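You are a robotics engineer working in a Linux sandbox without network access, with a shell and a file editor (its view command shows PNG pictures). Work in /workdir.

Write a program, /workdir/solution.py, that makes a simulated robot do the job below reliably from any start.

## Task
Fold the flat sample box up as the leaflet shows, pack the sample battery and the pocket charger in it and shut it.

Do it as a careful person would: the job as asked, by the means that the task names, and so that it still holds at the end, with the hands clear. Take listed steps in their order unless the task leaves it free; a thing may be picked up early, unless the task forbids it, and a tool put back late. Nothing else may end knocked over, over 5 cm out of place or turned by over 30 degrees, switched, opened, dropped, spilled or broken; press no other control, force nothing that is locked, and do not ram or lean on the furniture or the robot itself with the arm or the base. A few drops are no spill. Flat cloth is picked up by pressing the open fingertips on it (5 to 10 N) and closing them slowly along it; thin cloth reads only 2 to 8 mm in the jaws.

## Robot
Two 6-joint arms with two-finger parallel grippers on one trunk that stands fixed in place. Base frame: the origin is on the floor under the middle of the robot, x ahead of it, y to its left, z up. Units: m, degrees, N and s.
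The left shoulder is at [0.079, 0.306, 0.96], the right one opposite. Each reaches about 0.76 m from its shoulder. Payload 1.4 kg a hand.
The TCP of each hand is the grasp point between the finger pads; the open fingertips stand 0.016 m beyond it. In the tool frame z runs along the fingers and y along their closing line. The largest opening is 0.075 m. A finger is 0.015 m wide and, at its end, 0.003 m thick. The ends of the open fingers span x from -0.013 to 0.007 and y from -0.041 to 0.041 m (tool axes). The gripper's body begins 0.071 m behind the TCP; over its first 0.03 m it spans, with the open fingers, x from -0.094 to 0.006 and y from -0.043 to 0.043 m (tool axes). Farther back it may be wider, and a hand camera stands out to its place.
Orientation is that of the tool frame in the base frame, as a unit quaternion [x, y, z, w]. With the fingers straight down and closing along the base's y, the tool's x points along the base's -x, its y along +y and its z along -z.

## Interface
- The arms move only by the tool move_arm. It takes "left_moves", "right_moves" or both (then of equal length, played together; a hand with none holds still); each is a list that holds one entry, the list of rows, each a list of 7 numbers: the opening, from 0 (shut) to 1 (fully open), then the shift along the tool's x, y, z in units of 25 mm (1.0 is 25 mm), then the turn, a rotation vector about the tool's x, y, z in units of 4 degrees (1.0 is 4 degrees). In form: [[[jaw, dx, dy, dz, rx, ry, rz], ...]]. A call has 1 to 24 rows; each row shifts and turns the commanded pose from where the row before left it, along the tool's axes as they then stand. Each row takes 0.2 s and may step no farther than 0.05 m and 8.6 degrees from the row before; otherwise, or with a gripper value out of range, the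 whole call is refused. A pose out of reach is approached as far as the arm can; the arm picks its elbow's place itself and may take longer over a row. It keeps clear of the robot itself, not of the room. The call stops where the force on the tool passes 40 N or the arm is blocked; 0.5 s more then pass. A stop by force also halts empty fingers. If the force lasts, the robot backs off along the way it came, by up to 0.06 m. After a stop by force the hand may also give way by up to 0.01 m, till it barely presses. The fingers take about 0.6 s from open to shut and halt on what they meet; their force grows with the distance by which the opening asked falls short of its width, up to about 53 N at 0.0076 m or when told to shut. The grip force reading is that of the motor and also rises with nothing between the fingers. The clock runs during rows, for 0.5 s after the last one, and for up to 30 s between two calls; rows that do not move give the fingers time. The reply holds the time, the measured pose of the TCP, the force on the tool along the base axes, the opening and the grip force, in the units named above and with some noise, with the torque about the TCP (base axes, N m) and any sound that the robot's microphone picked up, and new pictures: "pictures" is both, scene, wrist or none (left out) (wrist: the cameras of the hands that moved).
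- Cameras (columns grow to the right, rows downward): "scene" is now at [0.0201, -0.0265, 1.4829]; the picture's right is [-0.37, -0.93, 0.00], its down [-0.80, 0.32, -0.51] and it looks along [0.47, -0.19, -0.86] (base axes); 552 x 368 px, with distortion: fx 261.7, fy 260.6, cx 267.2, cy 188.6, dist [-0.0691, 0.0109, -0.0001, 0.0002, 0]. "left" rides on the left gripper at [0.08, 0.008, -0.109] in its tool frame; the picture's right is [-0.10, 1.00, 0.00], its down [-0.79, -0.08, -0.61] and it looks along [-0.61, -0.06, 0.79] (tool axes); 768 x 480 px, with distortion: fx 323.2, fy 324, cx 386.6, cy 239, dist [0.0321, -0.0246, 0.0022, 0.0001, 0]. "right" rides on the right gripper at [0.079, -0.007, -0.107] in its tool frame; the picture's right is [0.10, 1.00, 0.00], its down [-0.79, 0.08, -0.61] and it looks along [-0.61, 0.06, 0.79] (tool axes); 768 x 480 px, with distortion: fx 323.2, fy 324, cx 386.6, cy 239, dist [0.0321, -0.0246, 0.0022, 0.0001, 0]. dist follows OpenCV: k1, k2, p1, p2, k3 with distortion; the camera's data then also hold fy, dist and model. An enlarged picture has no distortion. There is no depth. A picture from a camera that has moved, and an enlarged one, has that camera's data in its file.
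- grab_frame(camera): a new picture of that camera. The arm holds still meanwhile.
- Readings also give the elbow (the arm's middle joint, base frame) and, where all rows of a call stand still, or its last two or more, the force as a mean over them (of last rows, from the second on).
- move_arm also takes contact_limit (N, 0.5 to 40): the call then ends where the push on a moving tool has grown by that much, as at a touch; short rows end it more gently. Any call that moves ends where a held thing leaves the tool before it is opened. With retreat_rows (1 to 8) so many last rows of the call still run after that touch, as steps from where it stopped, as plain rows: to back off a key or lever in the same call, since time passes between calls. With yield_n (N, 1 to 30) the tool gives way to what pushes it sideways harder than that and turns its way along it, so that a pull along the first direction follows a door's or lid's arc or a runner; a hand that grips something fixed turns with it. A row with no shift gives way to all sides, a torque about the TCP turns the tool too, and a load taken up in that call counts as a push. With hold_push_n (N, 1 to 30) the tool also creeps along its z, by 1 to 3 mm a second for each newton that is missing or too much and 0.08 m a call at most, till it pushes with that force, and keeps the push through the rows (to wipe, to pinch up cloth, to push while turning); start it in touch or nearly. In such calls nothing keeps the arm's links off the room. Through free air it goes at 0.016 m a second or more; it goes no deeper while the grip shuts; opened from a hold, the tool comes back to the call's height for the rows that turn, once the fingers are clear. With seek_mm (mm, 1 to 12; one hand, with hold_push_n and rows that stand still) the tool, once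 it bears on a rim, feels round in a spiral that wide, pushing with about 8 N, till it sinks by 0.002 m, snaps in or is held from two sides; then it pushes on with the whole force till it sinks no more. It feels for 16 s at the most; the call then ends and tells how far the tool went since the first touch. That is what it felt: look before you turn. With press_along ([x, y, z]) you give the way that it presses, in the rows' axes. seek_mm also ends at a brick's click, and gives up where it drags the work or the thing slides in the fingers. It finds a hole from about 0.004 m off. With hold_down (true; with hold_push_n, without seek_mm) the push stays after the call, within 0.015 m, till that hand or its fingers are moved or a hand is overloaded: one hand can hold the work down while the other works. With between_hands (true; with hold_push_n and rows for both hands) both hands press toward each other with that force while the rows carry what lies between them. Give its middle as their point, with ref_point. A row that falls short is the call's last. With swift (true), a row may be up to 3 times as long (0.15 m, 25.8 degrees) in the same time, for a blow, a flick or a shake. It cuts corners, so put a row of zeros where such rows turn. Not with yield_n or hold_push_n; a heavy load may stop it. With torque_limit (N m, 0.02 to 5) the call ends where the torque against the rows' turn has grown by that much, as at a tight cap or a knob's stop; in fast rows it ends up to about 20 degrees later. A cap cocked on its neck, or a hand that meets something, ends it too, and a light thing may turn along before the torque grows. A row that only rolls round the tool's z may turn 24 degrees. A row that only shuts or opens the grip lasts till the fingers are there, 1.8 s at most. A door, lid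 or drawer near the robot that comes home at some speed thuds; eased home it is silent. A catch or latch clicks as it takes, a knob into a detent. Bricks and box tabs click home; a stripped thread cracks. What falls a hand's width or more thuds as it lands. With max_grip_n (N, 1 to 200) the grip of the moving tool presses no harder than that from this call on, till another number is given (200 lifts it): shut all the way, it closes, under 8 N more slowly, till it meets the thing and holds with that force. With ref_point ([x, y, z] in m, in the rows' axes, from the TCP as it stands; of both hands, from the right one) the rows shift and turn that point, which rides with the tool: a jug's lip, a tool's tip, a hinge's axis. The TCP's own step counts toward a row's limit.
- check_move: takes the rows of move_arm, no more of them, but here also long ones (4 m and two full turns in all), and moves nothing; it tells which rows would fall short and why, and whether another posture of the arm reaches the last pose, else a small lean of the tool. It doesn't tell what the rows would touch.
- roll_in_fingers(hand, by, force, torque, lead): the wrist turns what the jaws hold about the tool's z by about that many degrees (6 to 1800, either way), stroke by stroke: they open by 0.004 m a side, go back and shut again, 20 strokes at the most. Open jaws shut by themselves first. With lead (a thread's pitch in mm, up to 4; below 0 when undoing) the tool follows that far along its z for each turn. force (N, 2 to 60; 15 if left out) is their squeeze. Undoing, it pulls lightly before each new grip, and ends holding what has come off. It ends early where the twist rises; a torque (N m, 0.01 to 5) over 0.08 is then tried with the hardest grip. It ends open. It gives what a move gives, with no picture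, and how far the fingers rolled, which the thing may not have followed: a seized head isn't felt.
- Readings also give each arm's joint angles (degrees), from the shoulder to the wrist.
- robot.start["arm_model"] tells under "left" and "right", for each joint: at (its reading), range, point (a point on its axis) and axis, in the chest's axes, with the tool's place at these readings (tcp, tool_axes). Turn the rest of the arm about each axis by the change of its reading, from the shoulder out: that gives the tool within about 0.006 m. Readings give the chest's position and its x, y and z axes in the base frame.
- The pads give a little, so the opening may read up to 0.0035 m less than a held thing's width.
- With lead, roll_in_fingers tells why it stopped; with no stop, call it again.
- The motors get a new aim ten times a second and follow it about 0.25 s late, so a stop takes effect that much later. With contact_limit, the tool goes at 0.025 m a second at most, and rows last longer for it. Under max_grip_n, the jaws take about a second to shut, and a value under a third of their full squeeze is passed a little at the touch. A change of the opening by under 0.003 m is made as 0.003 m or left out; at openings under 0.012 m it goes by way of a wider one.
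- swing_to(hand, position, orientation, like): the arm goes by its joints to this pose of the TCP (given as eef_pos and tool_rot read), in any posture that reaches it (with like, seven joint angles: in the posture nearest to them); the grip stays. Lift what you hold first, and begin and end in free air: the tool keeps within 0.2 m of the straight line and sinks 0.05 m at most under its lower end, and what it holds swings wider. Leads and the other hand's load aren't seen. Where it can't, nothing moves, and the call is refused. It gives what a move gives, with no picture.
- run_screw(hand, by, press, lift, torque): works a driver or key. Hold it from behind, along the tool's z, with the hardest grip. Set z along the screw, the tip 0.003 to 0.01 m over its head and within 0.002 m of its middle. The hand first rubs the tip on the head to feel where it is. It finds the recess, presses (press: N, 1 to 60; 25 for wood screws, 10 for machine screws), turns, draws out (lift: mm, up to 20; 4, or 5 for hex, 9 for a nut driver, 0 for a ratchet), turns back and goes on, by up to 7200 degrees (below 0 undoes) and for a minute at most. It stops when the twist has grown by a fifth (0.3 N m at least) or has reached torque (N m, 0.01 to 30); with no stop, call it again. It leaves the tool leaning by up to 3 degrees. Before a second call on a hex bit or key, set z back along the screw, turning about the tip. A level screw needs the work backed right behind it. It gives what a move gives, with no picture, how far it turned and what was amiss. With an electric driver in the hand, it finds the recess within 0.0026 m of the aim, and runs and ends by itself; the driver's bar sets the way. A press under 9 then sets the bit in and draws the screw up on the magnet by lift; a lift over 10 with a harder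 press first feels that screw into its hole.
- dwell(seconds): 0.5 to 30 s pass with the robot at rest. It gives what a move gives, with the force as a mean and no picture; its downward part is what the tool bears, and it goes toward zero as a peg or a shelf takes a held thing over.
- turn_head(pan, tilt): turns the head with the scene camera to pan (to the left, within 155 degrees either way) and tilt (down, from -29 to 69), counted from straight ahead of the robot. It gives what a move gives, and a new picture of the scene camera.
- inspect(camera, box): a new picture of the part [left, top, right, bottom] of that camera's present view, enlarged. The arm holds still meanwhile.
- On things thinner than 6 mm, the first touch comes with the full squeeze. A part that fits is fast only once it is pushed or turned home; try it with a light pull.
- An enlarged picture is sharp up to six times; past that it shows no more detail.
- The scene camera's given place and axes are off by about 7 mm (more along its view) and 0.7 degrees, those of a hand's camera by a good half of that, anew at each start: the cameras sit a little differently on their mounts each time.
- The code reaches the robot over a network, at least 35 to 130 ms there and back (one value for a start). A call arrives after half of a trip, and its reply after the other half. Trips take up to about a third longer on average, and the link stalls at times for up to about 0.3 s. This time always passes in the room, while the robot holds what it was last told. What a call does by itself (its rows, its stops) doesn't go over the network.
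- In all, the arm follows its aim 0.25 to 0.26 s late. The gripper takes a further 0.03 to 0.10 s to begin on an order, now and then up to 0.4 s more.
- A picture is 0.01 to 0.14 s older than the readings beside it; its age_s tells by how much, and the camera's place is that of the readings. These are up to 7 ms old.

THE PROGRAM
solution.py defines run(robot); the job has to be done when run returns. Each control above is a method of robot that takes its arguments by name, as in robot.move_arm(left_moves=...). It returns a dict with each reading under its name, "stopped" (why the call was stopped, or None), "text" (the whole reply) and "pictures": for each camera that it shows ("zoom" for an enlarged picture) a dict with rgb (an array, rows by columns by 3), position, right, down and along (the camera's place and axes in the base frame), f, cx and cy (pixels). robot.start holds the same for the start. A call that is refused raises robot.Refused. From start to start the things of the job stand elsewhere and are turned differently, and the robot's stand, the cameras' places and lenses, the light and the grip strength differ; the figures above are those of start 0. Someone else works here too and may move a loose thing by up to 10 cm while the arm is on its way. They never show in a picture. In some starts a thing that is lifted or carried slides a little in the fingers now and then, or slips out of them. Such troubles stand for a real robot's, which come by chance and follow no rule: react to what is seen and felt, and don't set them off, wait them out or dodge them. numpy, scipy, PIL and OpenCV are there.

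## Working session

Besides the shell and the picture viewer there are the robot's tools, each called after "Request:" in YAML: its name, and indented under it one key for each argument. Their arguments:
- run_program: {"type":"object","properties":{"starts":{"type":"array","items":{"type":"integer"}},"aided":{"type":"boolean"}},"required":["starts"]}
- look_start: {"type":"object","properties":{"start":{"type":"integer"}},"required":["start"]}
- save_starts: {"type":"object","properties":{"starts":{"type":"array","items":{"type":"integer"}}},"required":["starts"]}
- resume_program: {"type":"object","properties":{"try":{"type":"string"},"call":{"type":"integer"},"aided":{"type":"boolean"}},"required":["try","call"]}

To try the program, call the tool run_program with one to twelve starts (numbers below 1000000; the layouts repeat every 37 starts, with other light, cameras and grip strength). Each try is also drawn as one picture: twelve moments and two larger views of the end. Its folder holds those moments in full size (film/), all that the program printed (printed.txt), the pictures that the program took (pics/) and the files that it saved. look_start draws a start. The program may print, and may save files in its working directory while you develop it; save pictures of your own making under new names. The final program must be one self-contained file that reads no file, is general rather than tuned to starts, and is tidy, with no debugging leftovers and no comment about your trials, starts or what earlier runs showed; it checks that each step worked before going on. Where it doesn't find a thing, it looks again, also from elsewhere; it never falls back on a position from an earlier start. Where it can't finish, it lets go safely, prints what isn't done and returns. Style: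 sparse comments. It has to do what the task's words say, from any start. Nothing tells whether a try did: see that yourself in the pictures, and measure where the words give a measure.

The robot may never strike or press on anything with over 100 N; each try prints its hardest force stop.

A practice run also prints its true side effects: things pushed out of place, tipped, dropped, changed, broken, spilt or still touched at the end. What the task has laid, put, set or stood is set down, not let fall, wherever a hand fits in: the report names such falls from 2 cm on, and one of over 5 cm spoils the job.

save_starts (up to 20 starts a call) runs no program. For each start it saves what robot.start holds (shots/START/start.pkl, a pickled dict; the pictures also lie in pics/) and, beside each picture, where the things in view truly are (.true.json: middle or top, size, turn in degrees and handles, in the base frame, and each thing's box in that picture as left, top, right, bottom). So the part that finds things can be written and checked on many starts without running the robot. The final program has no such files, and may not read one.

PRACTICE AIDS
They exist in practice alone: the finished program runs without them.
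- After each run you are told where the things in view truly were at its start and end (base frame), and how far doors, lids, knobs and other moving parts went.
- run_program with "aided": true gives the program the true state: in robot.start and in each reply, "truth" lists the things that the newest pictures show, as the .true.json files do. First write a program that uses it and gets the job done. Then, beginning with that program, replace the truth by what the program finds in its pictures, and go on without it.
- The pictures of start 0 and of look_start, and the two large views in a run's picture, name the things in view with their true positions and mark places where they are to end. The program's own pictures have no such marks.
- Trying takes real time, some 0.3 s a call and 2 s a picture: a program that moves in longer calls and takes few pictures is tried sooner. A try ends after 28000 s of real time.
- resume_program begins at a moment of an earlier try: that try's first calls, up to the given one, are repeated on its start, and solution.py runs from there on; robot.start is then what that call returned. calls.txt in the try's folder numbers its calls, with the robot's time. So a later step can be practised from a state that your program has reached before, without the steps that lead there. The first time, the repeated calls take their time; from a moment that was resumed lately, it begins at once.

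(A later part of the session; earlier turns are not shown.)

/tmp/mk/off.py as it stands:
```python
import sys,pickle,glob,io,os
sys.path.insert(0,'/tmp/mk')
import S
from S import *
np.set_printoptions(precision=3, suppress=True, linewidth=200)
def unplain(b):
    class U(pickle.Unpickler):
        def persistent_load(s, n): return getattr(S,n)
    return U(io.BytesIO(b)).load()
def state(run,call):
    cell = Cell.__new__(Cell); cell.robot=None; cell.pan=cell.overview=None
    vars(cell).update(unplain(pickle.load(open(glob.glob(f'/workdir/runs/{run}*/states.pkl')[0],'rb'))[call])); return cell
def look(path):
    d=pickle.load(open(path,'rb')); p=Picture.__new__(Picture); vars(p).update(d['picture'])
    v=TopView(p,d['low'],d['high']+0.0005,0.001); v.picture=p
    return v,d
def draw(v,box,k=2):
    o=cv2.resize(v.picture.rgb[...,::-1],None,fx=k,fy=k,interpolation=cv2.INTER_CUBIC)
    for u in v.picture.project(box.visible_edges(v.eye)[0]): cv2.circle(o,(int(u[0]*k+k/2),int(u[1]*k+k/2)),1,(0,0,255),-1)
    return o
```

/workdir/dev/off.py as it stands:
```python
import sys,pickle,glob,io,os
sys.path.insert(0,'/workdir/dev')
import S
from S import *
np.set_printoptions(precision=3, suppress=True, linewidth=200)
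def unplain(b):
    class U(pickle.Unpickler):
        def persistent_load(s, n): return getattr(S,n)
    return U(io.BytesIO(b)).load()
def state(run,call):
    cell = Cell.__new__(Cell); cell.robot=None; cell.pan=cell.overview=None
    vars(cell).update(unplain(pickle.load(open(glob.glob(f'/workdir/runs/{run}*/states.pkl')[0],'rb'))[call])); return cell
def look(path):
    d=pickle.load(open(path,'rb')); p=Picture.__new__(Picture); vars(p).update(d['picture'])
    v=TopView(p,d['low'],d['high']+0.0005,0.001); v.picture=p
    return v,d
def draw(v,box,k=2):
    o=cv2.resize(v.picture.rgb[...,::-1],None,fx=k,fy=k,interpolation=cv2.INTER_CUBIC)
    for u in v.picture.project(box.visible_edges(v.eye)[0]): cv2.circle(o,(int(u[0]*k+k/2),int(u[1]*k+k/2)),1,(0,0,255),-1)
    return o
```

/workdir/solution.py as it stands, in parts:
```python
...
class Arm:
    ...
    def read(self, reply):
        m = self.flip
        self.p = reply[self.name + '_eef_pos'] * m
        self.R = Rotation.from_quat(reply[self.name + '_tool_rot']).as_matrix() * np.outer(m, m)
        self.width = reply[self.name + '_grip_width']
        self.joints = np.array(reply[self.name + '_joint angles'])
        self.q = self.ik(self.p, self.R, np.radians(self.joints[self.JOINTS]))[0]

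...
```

View /workdir/pics/s.png

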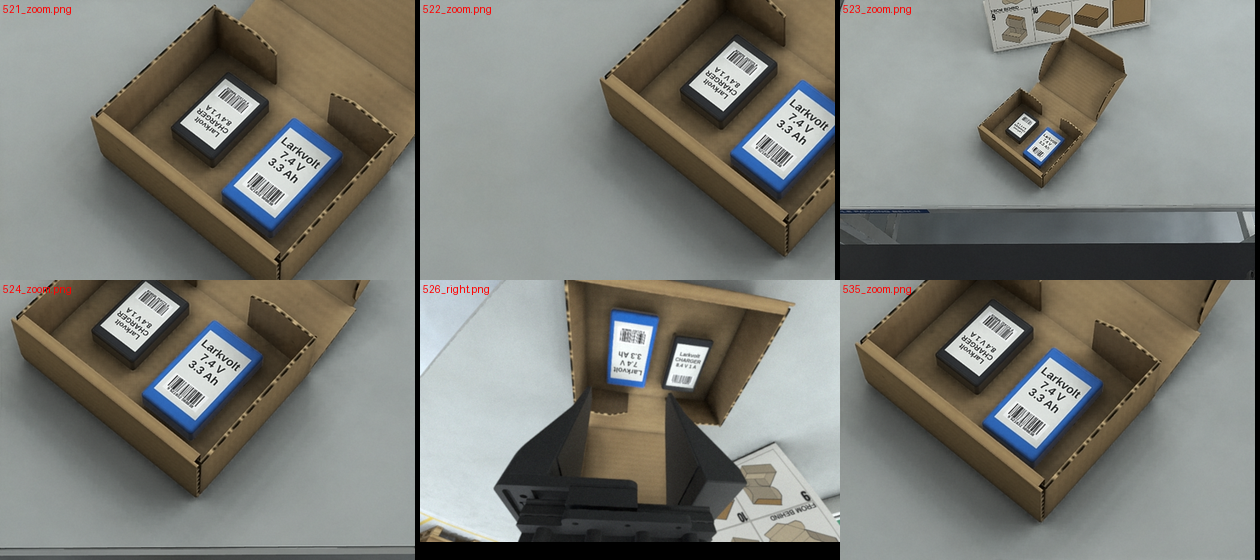

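```bash
cd /workdir && grep -H "HITCH" runs/0[456]*/log.txt | cut -c1-190 | tail -30; cat dev/mock.py | head -120; cat dev/ed.py
```

```text
runs/059_start0/log.txt:[19 10s] HITCH ('a pose is out of reach',) travel:411 < approach:1044 < sight:1052 < calibrate:1074 < act:1862 < attempt:1839
runs/059_start0/log.txt:[22 12s] HITCH ('a pose is out of reach',) travel:411 < approach:1044 < sight:1052 < calibrate:1074 < act:1862 < attempt:1839
runs/059_start0/log.txt:[25 14s] HITCH ('a pose is out of reach',) travel:411 < approach:1044 < sight:1052 < calibrate:1074 < act:1862 < attempt:1839
runs/059_start0/log.txt:[28 15s] HITCH ('a pose is out of reach',) travel:411 < approach:1044 < sight:1052 < calibrate:1074 < act:1862 < attempt:1839
runs/059_start17/log.txt:[470 1193s] HITCH ('the charger has moved',) slide_item:1588 < pack:1775 < act:1862 < attempt:1839
runs/059_start17/log.txt:[480 1209s] HITCH ('the charger has moved',) slide_item:1588 < pack:1775 < act:1862 < attempt:1839
runs/059_start17/log.txt:[490 1224s] HITCH ('the charger has moved',) slide_item:1588 < pack:1775 < act:1862 < attempt:1839
runs/059_start17/log.txt:[500 1240s] HITCH ('the charger has moved',) slide_item:1588 < pack:1775 < act:1862 < attempt:1839
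runs/059_start17/log.txt:[510 1256s] HITCH ('the charger has moved',) slide_item:1588 < pack:1775 < act:1862 < attempt:1839
runs/059_start17/log.txt:[520 1271s] HITCH ('the charger has moved',) slide_item:1588 < pack:1775 < act:1862 < attempt:1839
runs/059_start9/log.txt:[46 69s] HITCH ("row 2 (row 2: the arm would meet the robot's body; short by 0.004 m and 0.0 degrees)",) go:335 < draw:1569 < move_box:1637
runs/059_start9/log.txt:[63 107s] HITCH ("row 2 (row 2: the arm would meet the robot's body; short by 0.005 m and 0.0 degrees)",) go:335 < draw:1569 < move_box:1637
runs/059_start9/log.txt:[80 145s] HITCH ("row 2 (row 2: the arm would meet the robot's body; short by 0.004 m and 0.0 degrees)",) go:335 < draw:1569 < move_box:1637
runs/059_start9/log.txt:[97 184s] HITCH ("row 2 (row 2: the arm would meet the robot's body; short by 0.005 m and 0.0 degrees)",) go:335 < draw:1569 < move_box:1637
runs/059_start9/log.txt:[114 224s] HITCH ("row 2 (row 2: the arm would meet the robot's body; short by 0.005 m and 0.0 degrees)",) go:335 < draw:1569 < move_box:1637
runs/059_start9/log.txt:[131 264s] HITCH ("row 2 (row 2: the arm would meet the robot's body; short by 0.005 m and 0.0 degrees)",) go:335 < draw:1569 < move_box:1637
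runs/060_start0/log.txt:[108 186s] HITCH ('stopped in row 4 (left hand): the force on the tool passed its limit at 58 N (the readings are from after the stop) (forearm on the other arm); the
runs/060_start0/log.txt:[111 190s] HITCH ('stopped in row 2 (right hand): the force on the tool passed its limit at 40 N (the readings are from after the stop) (forearm on the other arm); th
runs/060_start0/log.txt:[114 193s] HITCH ('row 1 (row 1: the arm would meet the other arm; short by 0.01 m and 0.0 degrees)',) go:335 < let_go:452 < attempt:1855
runs/060_start0/log.txt:[117 201s] HITCH ('stopped in row 24 (right hand): the arm was blocked; the commanded pose is now the measured one',) go:335 < travel:414 < park:420 < attempt:1852
runs/060_start0/log.txt:[150 268s] HITCH ('stopped in row 5 (left hand): the force on the tool passed its limit at 44 N (the readings are from after the stop); the commanded pose is now the 
runs/060_start0/log.txt:[152 271s] HITCH ('stopped in row 2 (right hand): the force on the tool passed its limit at 40 N (the readings are from after the stop) (forearm on the other arm); th
runs/060_start0/log.txt:[153 272s] HITCH ('stopped in row 4 (right hand): the force on the tool passed its limit at 40 N (the readings are from after the stop); the commanded pose is now the
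runs/060_start0/log.txt:[495 1204s] HITCH ('row 21 (row 21: joint 4 at its end (1 is at the shoulder); short by 0.011 m and 2.0 degrees)',) go:335 < travel:414 < park:420 < attempt:1852
runs/060_start17/log.txt:[442 1130s] HITCH ('stopped in row 5 (right hand): the force on the tool passed its limit at 40 N (the readings are from after the stop); the commanded pose is now t
runs/062_start17/log.txt:[442 1131s] HITCH ('stopped in row 6 (right hand): the force on the tool passed its limit at 40 N (the readings are from after the stop); the commanded pose is now t
runs/062_start17/log.txt:[452 1149s] HITCH ('stopped in row 17 (right hand): the arm was blocked (hand on something outside); the commanded pose is now the measured one',) go:335 < draw:1581
runs/062_start17/log.txt:[463 1168s] HITCH ('stopped in row 7 (right hand): the arm was blocked (hand on something outside); the commanded pose is now the measured one',) go:335 < draw:1582 
runs/062_start17/log.txt:[474 1187s] HITCH ('stopped in row 7 (right hand): the arm was blocked (hand on something outside); the commanded pose is now the measured one',) go:335 < draw:1582 
runs/064_start9/log.txt:[360 692s] HITCH ('stopped in row 13 (right hand): the arm was blocked; the commanded pose is now the measured one',) go:335 < travel:417 < park:423 < attempt:1877
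"""kinematic mock: python3 mock.py SEED... ; seed<20 = true layout, else shuffled. env DIST=1 disturbs"""
from off import *
import json,time,traceback
V=int(os.environ.get('V',0))
class W: pass
def say(*a):
    W.notes.append(' '.join(map(str,a)))
    if V: print('   ',W.notes[-1])
def truth(k):
    t={x['name']:x for x in json.load(open(f'/workdir/shots/{k}/pics/000_scene.true.json'))['things']}
    return t
TR={k:truth(k) for k in range(20)}
def wrapf(owner,name):
    def deco(f):
        old=getattr(owner,name); setattr(owner,name,lambda *a,**k:f(old,*a,**k))
    return deco
def who():
    return '<'.join([f.name for f in traceback.extract_stack()[-3:-12:-1] if f.name not in('<lambda>','_','attempt','work','go','act')][:4])
@wrapf(S.Rig,'go')
def _(old,s,ways,step=0.02,turn=8,**o):
    rows=s.rows(ways,step,turn); w=who(); W.t+=0.2*max(map(len,rows.values()))+0.6
    free=w.startswith('travel'); obs=s.obstacles() if s.table else None; worst={}
    for i in range(max(map(len,rows.values()))):
        for arm in rows:
            row,q,cmd=rows[arm][i]; qc,miss=arm.ik(*cmd,arm.qc); arm.qc=qc; arm.jaw=row[0]; arm.aim=q; arm.command=cmd
            held=[it for it in W.items if np.linalg.norm(arm.real(q)[0][:2]-it.place[:2])<0.02 and arm.real(q)[0][2]<TABLE+.012] if 'max_grip_n' in o and row[0]==0 and o['max_grip_n']<100 else []
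            if held: arm.held=held[0]
            if row[0]>0 and arm.held: arm.held.place=vec(*arm.real(q)[0][:2],W.box.place[2]+90); arm.held=None
            arm.width=arm.held.size[1] if arm.held else row[0]*OPENING
            b=arm.balls(qc,arm.jaw,False); o_=s.other(arm)
            c={'reach':0.003-miss,'trunk':trunk_gap(b)-0.002,'arms':gap(b,o_.balls(o_.qc,o_.jaw,False))}
            t=arm.balls(qc)[SOLID] if 0 else arm.balls(qc,arm.jaw)[SOLID]
            if obs is not None:
                c['leaflet']=gap(t,s.table.wall)+.005
                if free and not (W.box['lid']>60 and s.box['lid']<60): c['things']=gap(t,obs)+0.004; c['table']=(t[:,2]-t[:,3]).min()-TABLE
                else:
                    loose=[it.cloud() for it in s.placed_items() if not any(x in w for x in('carry','slide','nudge','draw')) and not in_box(s,it)]
                    if loose: c['item']=gap(t,np.concatenate(loose))
            for k,v in c.items():
                if v<worst.get((k,arm.name),0): worst[k,arm.name]=v
    for arm in rows: arm.q=arm.aim; arm.p,arm.R=arm.fk(arm.q)[:2]
    if worst: say('!!',w,{k:round(v*1e3) for k,v in worst.items()},'box',s.box and s.box.place)
@wrapf(S.Rig,'wait')
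def _(old,s,t): W.t+=t
S.Cell.feel_card=lambda s,a:None
S.Cell.expect=lambda s,a,p:None
S.Cell.face=lambda s,p:None
S.Rig.reset_commands=lambda s:None
def see(s,*g): s.box=W.box; s.clicks=W.clicks
S.Cell.see=see
def disturb(kind,thing):
    if W.dist and W.dist[0]==kind:
        W.dist[1]-=1
        if W.dist[1]<0:
            W.dist=None
            for _ in range(200):
                a=W.r.uniform(0,6.3); new=thing.moved(thing.place+(W.r.uniform(.04,.1)*np.cos(a),W.r.uniform(.04,.1)*np.sin(a),W.r.uniform(-20,20)))
                rest=np.concatenate([t.cloud() for t in [W.box]+W.items if t is not thing and not (kind=='box' and in_box(W.cell,t))]+[W.cell.table.wall[W.cell.table.wall[:,2]<TABLE+.01]])
                if new.place[0]>W.cell.table.edge+.05 and distances(new.cloud(),rest).min()>.015: break
            say('disturbed',kind,thing.place,'->',new.place)
            if kind=='box': shift_box(new.place)
            else: thing.place=new.place
def approach(s,goals):
    s.travel(goals); disturb('box',W.box)
    if (np.abs(W.box.place-s.box.place)>(.008,.008,4)).any(): raise Hitch('the box has moved')
S.Cell.approach=approach
def sight(s,arm,pose): s.approach({arm:pose}); arm.sightings+=1
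S.Cell.sight=sight
def spot(s,item,arm=None,radius=.1):
    t=next(i for i in W.items if i.name==item.name)
    if arm: disturb('item',t)
    return item.moved(t.place.copy())
S.Cell.spot=spot
def find(s,item): item.place=s.spot(item).place
S.Cell.find=find
@wrapf(S.Hitch,'__init__')
def _(old,s,*a): say('!! HITCH',a,who())
def shift_box(place):
    new=W.box.moved(place)
    for it in W.items:
        l=W.box.local(it.top())
        if (abs(l[:2])<(.08,.06)).all(): it.place=vec(*new.at('floor',*l)[:2],it.place[2]+place[2]-W.box.place[2])
    W.box=new
@wrapf(S,'move_box')
def _(old,cell,place):
    say('move',cell.box.place,'->',place); W.moves+=1; W.goal=place; old(cell,place)
@wrapf(S.Hold,'leave')
def _(old,s):
    if 'move_box' in who(): shift_box(W.goal+W.r.normal(0,1,3)*(.002,.002,.7))
    old(s)
@wrapf(S.Drag,'draw')
def _(old,s,cell):
    old(s,cell)
    if 'move_box' in who(): shift_box(W.goal+W.r.normal(0,1,3)*(.003,.004,1))
    else:
        p=next(iter(s.paths.values())); it=min(W.items,key=lambda i:np.linalg.norm(i.place[:2]-p[0].tip[:2])); it.place=it.place+(*(p[-1].tip-p[0].tip)[:2],W.r.normal(0,15))
@wrapf(S,'slide_item')
def _(old,cell,item,goal):
    say('slide',item.name,item.place,'->',goal); W.slides+=1
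    d=min(distances(item.moved(vec(*p,item.place[2])).cloud(),cell.box.cloud()).min() for p in np.linspace(item.place[:2],goal,8))
    if d<0.008: say('!! slide crosses box',round(d*1e3))
    old(cell,item,goal)
def effect(name,f):
    @wrapf(S,name)
    def _(old,cell,**k):
        old(cell,**k)
        if not isinstance(cell,Rehearsal): say(name,k,cell.box.place); e=f(**k); W.box=W.box.bent(list(e),*e.values()); W.clicks=2*(W.box['inner wall']>90)
U=lambda a,b:W.r.uniform(a,b)
effect('lift_side',lambda sx:{part('side',sx):U(62,74)})
effect('set_side',lambda sx:{part('side',sx):U(76,82)})
effect('fold_ear',lambda end,sx:{part('front ear' if end<0 else 'back ear',sx):U(88,95)})
effect('lift_front',lambda:dict(zip(FRONT,(U(42,55),5,2))))
effect('roll_front',lambda:dict(zip(TRAY,(90,81,98,90,90,90,90))))
effect('lift_lid',lambda:dict(zip(BACK,(U(4,7),U(6,11)))))
effect('fold_back',lambda:{'back wall':U(26,42),'lid':U(9,14)})
effect('fold_wing',lambda sx:{part('wing',sx):U(88,94)})
effect('fold_flap',lambda:{'flap':U(52,63)})
effect('tuck_flap',lambda:dict(zip(BACK,(88,84,80))))
effect('press_lid',lambda:dict(zip(BACK,(88,92,87))))
class Robot: Refused=KeyError
def sub(f,a,b):
    f='/workdir/src/'+f.replace('.py','')+'.py' if not f.startswith(('dev','/')) else f
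    s=open(f).read(); assert s.count(a)==1,(f,a,s.count(a)); open(f,'w').write(s.replace(a,b))
def swap(f,name,new):
    import re
    f='/workdir/src/'+f.replace('.py','')+'.py'; s=open(f).read()
    m=re.search(r'^( *)(def|class) '+name+r'\b.*?(?=\n\n\1?\S|\n\n\n|\Z)',s,re.S|re.M); ind=m.group(1)
    e=re.compile(r'\n\n+(?= {0,%d}\S)|\n*\Z'%len(ind)).search(s,m.start()); open(f,'w').write(s[:m.start()]+new.strip('\n')+s[e.start():])
```

```bash
cd /workdir; for r in runs/058* runs/060* runs/066*; do echo "## $r"; grep -E "find |slide_item|carry_in" $r/log.txt | sed -E 's/ err.*//; s/ +/ /g; s/^\[([0-9]+) [0-9]+s\]/\1/' | tr '\n' ';' | cut -c1-700; echo; done
```

```text
## runs/058_start11
10 find battery [ 0.571 0.267 -3.75 ];12 find charger [ 0.564 -0.474 -6. ];30 slide_item battery [0.496 0.356];37 find battery [ 0.498 0.355 -0.75 ];143 find battery [ 0.499 0.356 -0.75 ];435 carry_in battery;453 find battery [ 0.437 -0.007 16.625];467 slide_item charger [ 0.484 -0.448];474 find charger [ 0.488 -0.447 174.5 ];476 carry_in charger;489 find charger [ 0.452 -0.039 90.75 ];490 find battery [ 0.388 -0.046 91.5 ];

## runs/058_start18
10 find battery [ 0.413 0.224 90. ];12 find charger [ 0.307 -0.396 38.125];30 slide_item battery [0.4 0.296];37 find battery [ 0.399 0.295 88.5 ];102 slide_item battery [0.412 0.344];112 find battery [ 0.413 0.345 90. ];372 carry_in battery;383 find battery [ 0.388 -0.041 91.5 ];385 carry_in charger;396 find charger [ 0.456 -0.046 89.25 ];

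## runs/060_start0
10 find battery [ 0.55 0.222 148.5 ];12 find charger [ 0.453 -0.463 96.25 ];29 find battery [ 0.55 0.222 150. ];30 find charger [ 0.453 -0.463 96. ];30 slide_item battery [0.508 0.344];40 find battery [ 0.51 0.344 150. ];40 slide_item charger [ 0.448 -0.496];51 find charger [ 0.45 -0.496 94.5 ];66 find battery [ 0.511 0.345 150. ];67 find charger [ 0.451 -0.497 94.125];89 find battery [ 0.511 0.343 150.375];90 find charger [ 0.45 -0.497 96. ];102 find battery [ 0.51 0.344 150. ];103 find charger [ 0.451 -0.497 96. ];129 find battery [ 0.51 0.344 150. ];130 find charger [ 0.451 -0.497 95.25 ];144 find battery [ 0.513 0.344 151.5 ];145 find charger [ 0.45 -0.497 97. ];162 find battery [ 0.511 

## runs/060_start17
10 find battery [ 0.581 0.344 159.625];12 find charger [ 0.712 -0.33 76.25 ];401 slide_item battery [0.508 0.344];412 find battery [ 0.512 0.343 159.625];425 carry_in battery;436 find battery [ 0.425 -0.015 24. ];438 slide_item charger [ 0.508 -0.328];442 HITCH ('stopped in row 5 (right hand): the force on the tool passed its limit at 40 N (the readings are from after the stop); the commanded pose is now the measured one',) go:335 < draw:1582 < slide_item:1601;450 slide_item charger [ 0.508 -0.328];465 slide_item charger [ 0.508 -0.328];480 slide_item charger [ 0.508 -0.328];495 slide_item charger [ 0.508 -0.328];510 slide_item charger [ 0.508 -0.328];

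## runs/060_start9
11 find battery [ 0.468 -0.296 19.625];13 find charger [ 0.558 0.325 144.5 ];31 slide_item battery [ 0.484 -0.352];42 find battery [ 0.485 -0.353 18.5 ];429 carry_in battery;440 find battery [ 0.425 -0.046 94. ];451 carry_in charger;464 find charger [ 0.462 -0.045 41.875];465 find battery [ 0.417 0.005 40. ];

## runs/066_start1
9 find battery [ 0.398 0.303 -3.375];11 find charger [ 0.657 -0.463 120. ];29 slide_item battery [0.4 0.356];40 find battery [ 0.398 0.357 173. ];271 slide_item battery [0.4 0.416];281 find battery [ 0.401 0.418 172.25 ];423 carry_in battery;434 find battery [ 0.425 -0.017 31.5 ];436 slide_item charger [ 0.496 -0.412];443 find charger [ 0.5 -0.406 120.375];445 carry_in charger;456 find charger [ 0.46 -0.078 32.25 ];

## runs/066_start10
10 find battery [0.363 0.352 5.5 ];12 find charger [ 0.393 -0.247 163.25 ];30 slide_item charger [ 0.352 -0.34 ];37 find charger [ 0.353 -0.338 163. ];404 carry_in battery;415 find battery [ 0.38 -0.039 90. ];417 carry_in charger;428 find charger [ 0.454 -0.038 90.375];

## runs/066_start16
11 find battery [ 0.456 -0.26 110. ];13 find charger [ 0.395 0.447 65.875];31 slide_item battery [ 0.496 -0.352];42 find battery [ 0.5 -0.356 110.75 ];433 carry_in battery;444 find battery [ 0.395 -0.109 90. ];456 carry_in charger;468 find charger [ 0.436 -0.039 37. ];469 find battery [ 0.361 0.012 136.75 ];471 carry_in battery;482 find battery [ 0.383 0.005 38.5 ];

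## runs/066_start17
10 find battery [ 0.581 0.344 159.625];12 find charger [ 0.712 -0.331 76.25 ];431 slide_item battery [0.508 0.344];438 find battery [ 0.512 0.343 159.625];452 carry_in battery;463 find battery [ 0.426 -0.012 24.375];465 slide_item charger [ 0.508 -0.328];472 find charger [ 0.515 -0.321 77.75 ];474 carry_in charger;485 find charger [ 0.452 -0.081 22.25 ];

## runs/066_start19
10 find battery [ 0.558 0.307 151.875];12 find charger [ 0.406 -0.257 54.125];30 slide_item battery [0.484 0.428];40 find battery [ 0.486 0.427 154.5 ];40 slide_item charger [ 0.412 -0.352];50 find charger [ 0.417 -0.353 53. ];492 carry_in battery;503 find battery [ 0.414 -0.017 40. ];505 carry_in charger;516 find charger [ 0.46 -0.066 44.5 ];
```

```bash
cd /workdir && cp -r src dev/src_066 && awk 'length>100 {print FILENAME":"FNR": "$0}' src/*.py; ./build; python3 -m pyflakes solution.py 2>&1 | head; python3 - <<'P'
import re,collections
s=open('/workdir/solution.py').read()
names=set(re.findall(r'^\s*(?:def|class) (\w+)',s,re.M))|set(re.findall(r'^([A-Z_]+) =',s,re.M))|set(re.findall(r'self\.(\w+)',s))
c=collections.Counter(re.findall(r'\w+',s))
print([n for n in names if c[n]<2])
P
```

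```text
src/a_arm.py:208:         return min(0.15 * np.abs(command - self.limits).min(), 0.55 * (1 - np.cos(q[2] / 2)) - 0.004)
src/b_rig.py:7:     return min(arms_gap(body, other), trunk_gap(body[1]) - 0.01, gap(body[0][SOLID], obstacles) + 0.005)
src/b_rig.py:95:             self.go({arm: [pose.but(leads[arm], force=pose.force)] * 2 for arm, pose in goals.items()})
src/b_rig.py:103:                 self.go({arm: [pose.but(force=pose.force + extra[arm])] for arm, pose in goals.items()},
src/b_rig.py:106:                 extra = {arm: np.clip(extra[arm] + 200 * lag, -5, 5) for arm, lag in zip(ways, lags)}
src/c_box.py:22:         panels[name] = Panel(parent, outward * (outline @ outward).min(), cross(outward, Z), outline)
src/d_sight.py:38:         plain = cv2.undistortPoints(((pixel - self.centre) / self.f)[None, None], np.eye(3), self.dist)
src/d_sight.py:145:         on_table = self.eye[:2] + rays[:, :2] * (TABLE - self.eye[2]) / np.minimum(rays[:, 2:], -0.01)
src/d_sight.py:167:         band = cv2.dilate(mask, disc(0.012 / self.scale)) > cv2.dilate(mask, disc(0.003 / self.scale))
src/d_sight.py:177:             mask = self.silhouette(thing.moved(vec(*thing.place[:2], yaw)), (2 * half + 1,) * 2, shift)
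src/d_sight.py:186:         return thing.moved(climb(lambda x: self.cover(thing.moved(x), evidence), thing.place, steps)[0])
src/d_sight.py:246:         feet = [view.grid[row, printed[row].argmax()] for row in np.flatnonzero(printed.any(1))[::4]]
src/e_cell.py:66:         corners = self.box.put('floor', np.array(list(itertools.product((-0.17, 0.17), (-0.22, 0.33), [0]))))
src/e_cell.py:169:         if fit := picture.moved(eye - picture.position, turn).align(self.box, (30, 20, 12, 8, 5, 4, 3, 3)):
src/e_cell.py:192:     """Stands in for the cell, to tell the least room that an action leaves with the box elsewhere."""
src/e_cell.py:199:         self.rooms = [gap(self.swept[0], self.table.wall) - 0.012, place[0] - self.table.edge - 0.05]
src/f_folds.py:21:             return Pose(start.tip + B[:, :2] @ x[:2] / 100, expm(B @ x[2:] / 8) @ start.R, 0, -10 * Z)
src/f_folds.py:71:         R = rot(cross(u, Z), -ramp) @ rot(cross(u, self.along), yaw) @ self.B @ tool(self.azimuth, rock)
src/f_folds.py:72:         return Pose(point, R, jaw, force, vec(0.0075 * corner, jaw * OPENING / 2 * np.sign(u @ R[:, 1]), 0))
src/f_folds.py:82:         landing = [self.pad(out + 0.03 * Z, rock=10), self.pad(out + 0.012 * Z, rock=2), self.pad(out),
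src/f_folds.py:100:         pulls = [hold.pressed(press, self.u * (-0.6 * pose.force @ self.u)) for pose in landing + way]
src/f_folds.py:117:         force = -6 * u + max(-1, 3.5 - angle / 12) * Z if angle < 50 else 3.2 * (c * Z * 0.5 - s * u)
src/f_folds.py:126:     cell.go({arm: [push(104, 0), push(88, 0), free, free.but(0.05 * Z)], hold.arm: [hold.pressed(12)]})
src/f_folds.py:144:     way = [push(*step) for step in ((70, 3), (90, 3), (105, 3), (120, 4), (130, 5), (140, 6), (148, 6), (152, 6))]
src/f_folds.py:180:         arm, hold, upright, lean = cell.right, floor_hold(cell, -0.016, 0.049, tool(-74, 42, 21)), 87, 0
src/f_folds.py:182:         arm, hold, upright, lean = cell.right, floor_hold(cell, 0.012, 0.05, tool(-92, 41, -58)), 87, 0
src/f_folds.py:187:         return Pose(bent.at(ear, 0.1235 * sx, 0.108 * end), tool_axes(away * end, -up) @ rot(Y, lean), PINCH)
src/f_folds.py:193:     crease(cell, arm, hold, take, -0.035 * take.R[:, 2], bend, ease, [box.bent(ear, 90), box.bent(ear, 150)])
src/f_folds.py:237:                     min(1, width / OPENING), bent.axes('inner wall')[2] * force + box.B[:, 0] * inward,
src/f_folds.py:241:         return Pose(box.at('floor', x, -0.062, z), box.B @ rot(X, rock) @ tool(0, 15), jaw, -press * Z)
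src/f_folds.py:254:     capture = [push(90, *angle_force) for angle_force in ((15, 3), (26, 4), (37, 4.3), (48, 4.5), (58, 4.5))]
src/f_folds.py:257:     capture += [push(90, *angle_force, 1) for angle_force in ((70, 5), (82, 5.5), (95, 5.5), (108, 5.5))]
src/f_folds.py:260:     roll = [push(90, angle, 5, 0, width * Y, 15) for angle, width in ((128, 0.075), (150, 0.068), (165, 0.045))]
src/f_folds.py:261:     # Rocking the pinch lifts the tabs over the floor, and rocking it back sinks them in their slots.
src/f_folds.py:266:     hold.make_room(lead + capture + swing + roll + seat[::3] + press(-0.02, 20)[::4], [box.bent(FRONT, 90, 50, 15)])
src/f_folds.py:299:     lever.lift(cell, arm, hold, 10, 4.5, 1.5, (1.5, 3.1, 3.8), way, [box], box.at('flap', 0, 0.2978)[2])
src/f_folds.py:302:     cell.go({arm: ease + [ease[-1].but(0.02 * lever.u + 0.05 * Z)], hold.arm: [hold.pressed(10)]}, step=0.015)
src/f_folds.py:309:     across, outward, _ = box.bent('flap', max(box['flap'], pitch - box['back wall'] - box['lid'])).axes('flap')
src/f_folds.py:322:     bend = [take.but(jaw=PINCH)] + [pose.but(force=-1.5 * pose.R[:, 2]) for pose in itertools.starmap(grip, way)]
src/f_folds.py:324:     crease(cell, cell.left, side_hold(cell, -1), take, 0.04 * box.axes('flap')[1], bend, ease, [box])
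src/f_folds.py:354:     crease(cell, cell.left, side_hold(cell, -1), take, 0.04 * box.axes('flap')[1], bend, ease, [box])
src/f_folds.py:404:                      for lid, angle, force in ((56, 82, 1.8), (58, 100, 3.2), (59, 112, 3.8), (60, 113, 3.8),
src/g_job.py:43:         cell.go({arm: [end.but(force=down), end, end, end.but(0.04 * Z)] for arm, end in ends.items()})
src/g_job.py:82:     return next((spot for spot in best if grasp(cell, item.moved(vec(*spot, item.place[2])))), best[0])
src/g_job.py:102:             return [[box.at('floor', x, y, CARD) for box in steps[::2]] for y in ys for x in (0, 0.05, -0.05)]
src/g_job.py:104:         drag = Drag(cell, 8, {cell.left: paths(0.22, 0.19, 0.15, 0.1), cell.right: paths(-0.16, -0.1, -0.05)})
src/g_job.py:125:     starts = [home + (x, y, yaw) for x in (-0.03, 0.03) for y in (-0.08, 0) for yaw in (-65, -20, 0, 20)]
src/g_job.py:347:     print('Not done: ' + ', '.join(undone) + '.' if undone else 'The box is folded, packed and shut.')
python3.13: No module named pyflakes
['__getitem__', 'run']
```

```bash
cd /workdir && sed -n '120,170p' dev/mock.py; cat dev/off.py
```

```text
class Robot: Refused=KeyError
def one(seed):
    r=W.r=np.random.default_rng(seed); k=seed%20; W.notes=[]; W.t=W.moves=W.slides=W.clicks=0; t0=time.time()
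    W.dist=[('box',int(r.integers(0,32))),('item',int(r.integers(0,2)))][int(r.random()<.4)] if os.environ.get('DIST') else None; W.dist=W.dist and list(W.dist)
    robot=Robot(); robot.start=pickle.load(open(f'/workdir/shots/{k}/start.pkl','rb')); cell=W.cell=Cell(robot)
    def place(t,name,add=0): return vec(*t[name]['centre'][:2],t[name]['yaw']+add)
    box=place(TR[k],'flat sample box'); items=[place(TR[k],n,90) if n in TR[k] else vec(.45,.4*s,20) for n,s in(('sample battery',1),('pocket charger',-1))]
    pic=Picture(robot.start['pictures']['scene'],cell.arms); m=1
    def things(b,its): return [Box(b)]+[i.moved(p) for i,p in zip(cell.items,its)]
    table=Table(TopView(pic,*WHOLE_TABLE,0.004),things(box,items))
    low=table.wall[(table.wall[:,2]<TABLE+.01)&(table.wall[:,0]<.9)&(table.wall[:,0]>table.edge+.3)]; y0=np.median(low[:,1]) if len(low) else 0; x0=np.median(low[:,0]) if len(low) else .8
    table.wall=np.array([(x0+.45*up,y,TABLE+up,.01) for y in np.arange(y0-.2,y0+.21,.016) for up in np.arange(0,.28,.025)])
    x,y=np.meshgrid(np.arange(table.edge+.055,.85,.012),np.arange(-.6,.6,.012)); table.spots=np.c_[x.ravel(),y.ravel()]
    if seed>=20:
        foot=table.wall[table.wall[:,2]<TABLE+.01]
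        for _ in range(3000):
            box=vec(r.uniform(.35,.54),r.uniform(-.21,.04),r.uniform(-37,37) if r.random()<.5 else r.uniform(120,195))
            items=[vec(r.uniform(.3,.6),r.uniform(.2,.48),r.uniform(0,180)),vec(r.uniform(.3,.72),r.uniform(-.5,-.23),r.uniform(0,180))]
            a,b,c=(t.cloud() for t in things(box,items))
            if min(distances(p,q).min() for p,q in((a,b),(a,c),(np.r_[a,b,c],foot)))>.03 and min(b[:,0].min(),c[:,0].min(),a[:,0].min()+.05)>table.edge+.01 and np.hypot(items[1][0]-.06,items[1][1]+.3)<.67: break
    if abs(wrap(box[2]))>90:
        cell.left,cell.right=cell.right,cell.left; box=vec(box[0],-box[1],wrap(180-box[2])); items=[p*(1,-1,-1) for p in items]; table.wall[:,1]*=-1
        for a in cell.arms: a.mirror()
    for a in cell.arms:
        a.qc=a.q; a.held=None; a.error=r.multivariate_normal(np.zeros(9),a.doubt)*.8; a.error[6:]=(a.error[6:]+r.normal(0,.004,3))
    W.box=cell.box=Box(box); W.items=[i.moved(p) for i,p in zip(cell.items,items)]
    cell.park(); cell.table=table
    for i in cell.items: cell.find(i)
    import contextlib
    with contextlib.redirect_stdout(sys.stdout if V else io.StringIO()):
        try: left=work(cell)
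        except Exception: left=traceback.format_exc()[-700:]
    bad=[n for n in W.notes if n.startswith(('!!','dist'))]
    print(f'{seed}: box {box} edge {table.edge:.3f} foot {table.wall[:,0].min():.2f} moves {W.moves} slides {W.slides} t {W.t:.0f} cpu {time.time()-t0:.0f}',left and f'LEFT {left[:2] if isinstance(left,list) else left}' or 'ok')
    for n in list(dict.fromkeys(bad))[:6]: print('     ',n[:200])
    sys.stdout.flush()
if __name__=='__main__':
    for a in sys.argv[1:]: one(int(a))
import sys,pickle,glob,io,os
sys.path.insert(0,'/workdir/dev')
import S
from S import *
np.set_printoptions(precision=3, suppress=True, linewidth=200)
def unplain(b):
    class U(pickle.Unpickler):
        def persistent_load(s, n): return getattr(S,n)
    return U(io.BytesIO(b)).load()
def state(run,call):
    cell = Cell.__new__(Cell); cell.robot=None; cell.pan=cell.overview=None
    vars(cell).update(unplain(pickle.load(open(glob.glob(f'/workdir/runs/{run}*/states.pkl')[0],'rb'))[call])); return cell
def look(path):
    d=pickle.load(open(path,'rb')); p=Picture.__new__(Picture); vars(p).update(d['picture'])
    v=TopView(p,d['low'],d['high']+0.0005,0.001); v.picture=p
    return v,d
def draw(v,box,k=2):
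    o=cv2.resize(v.picture.rgb[...,::-1],None,fx=k,fy=k,interpolation=cv2.INTER_CUBIC)
    for u in v.picture.project(box.visible_edges(v.eye)[0]): cv2.circle(o,(int(u[0]*k+k/2),int(u[1]*k+k/2)),1,(0,0,255),-1)
    return o
```

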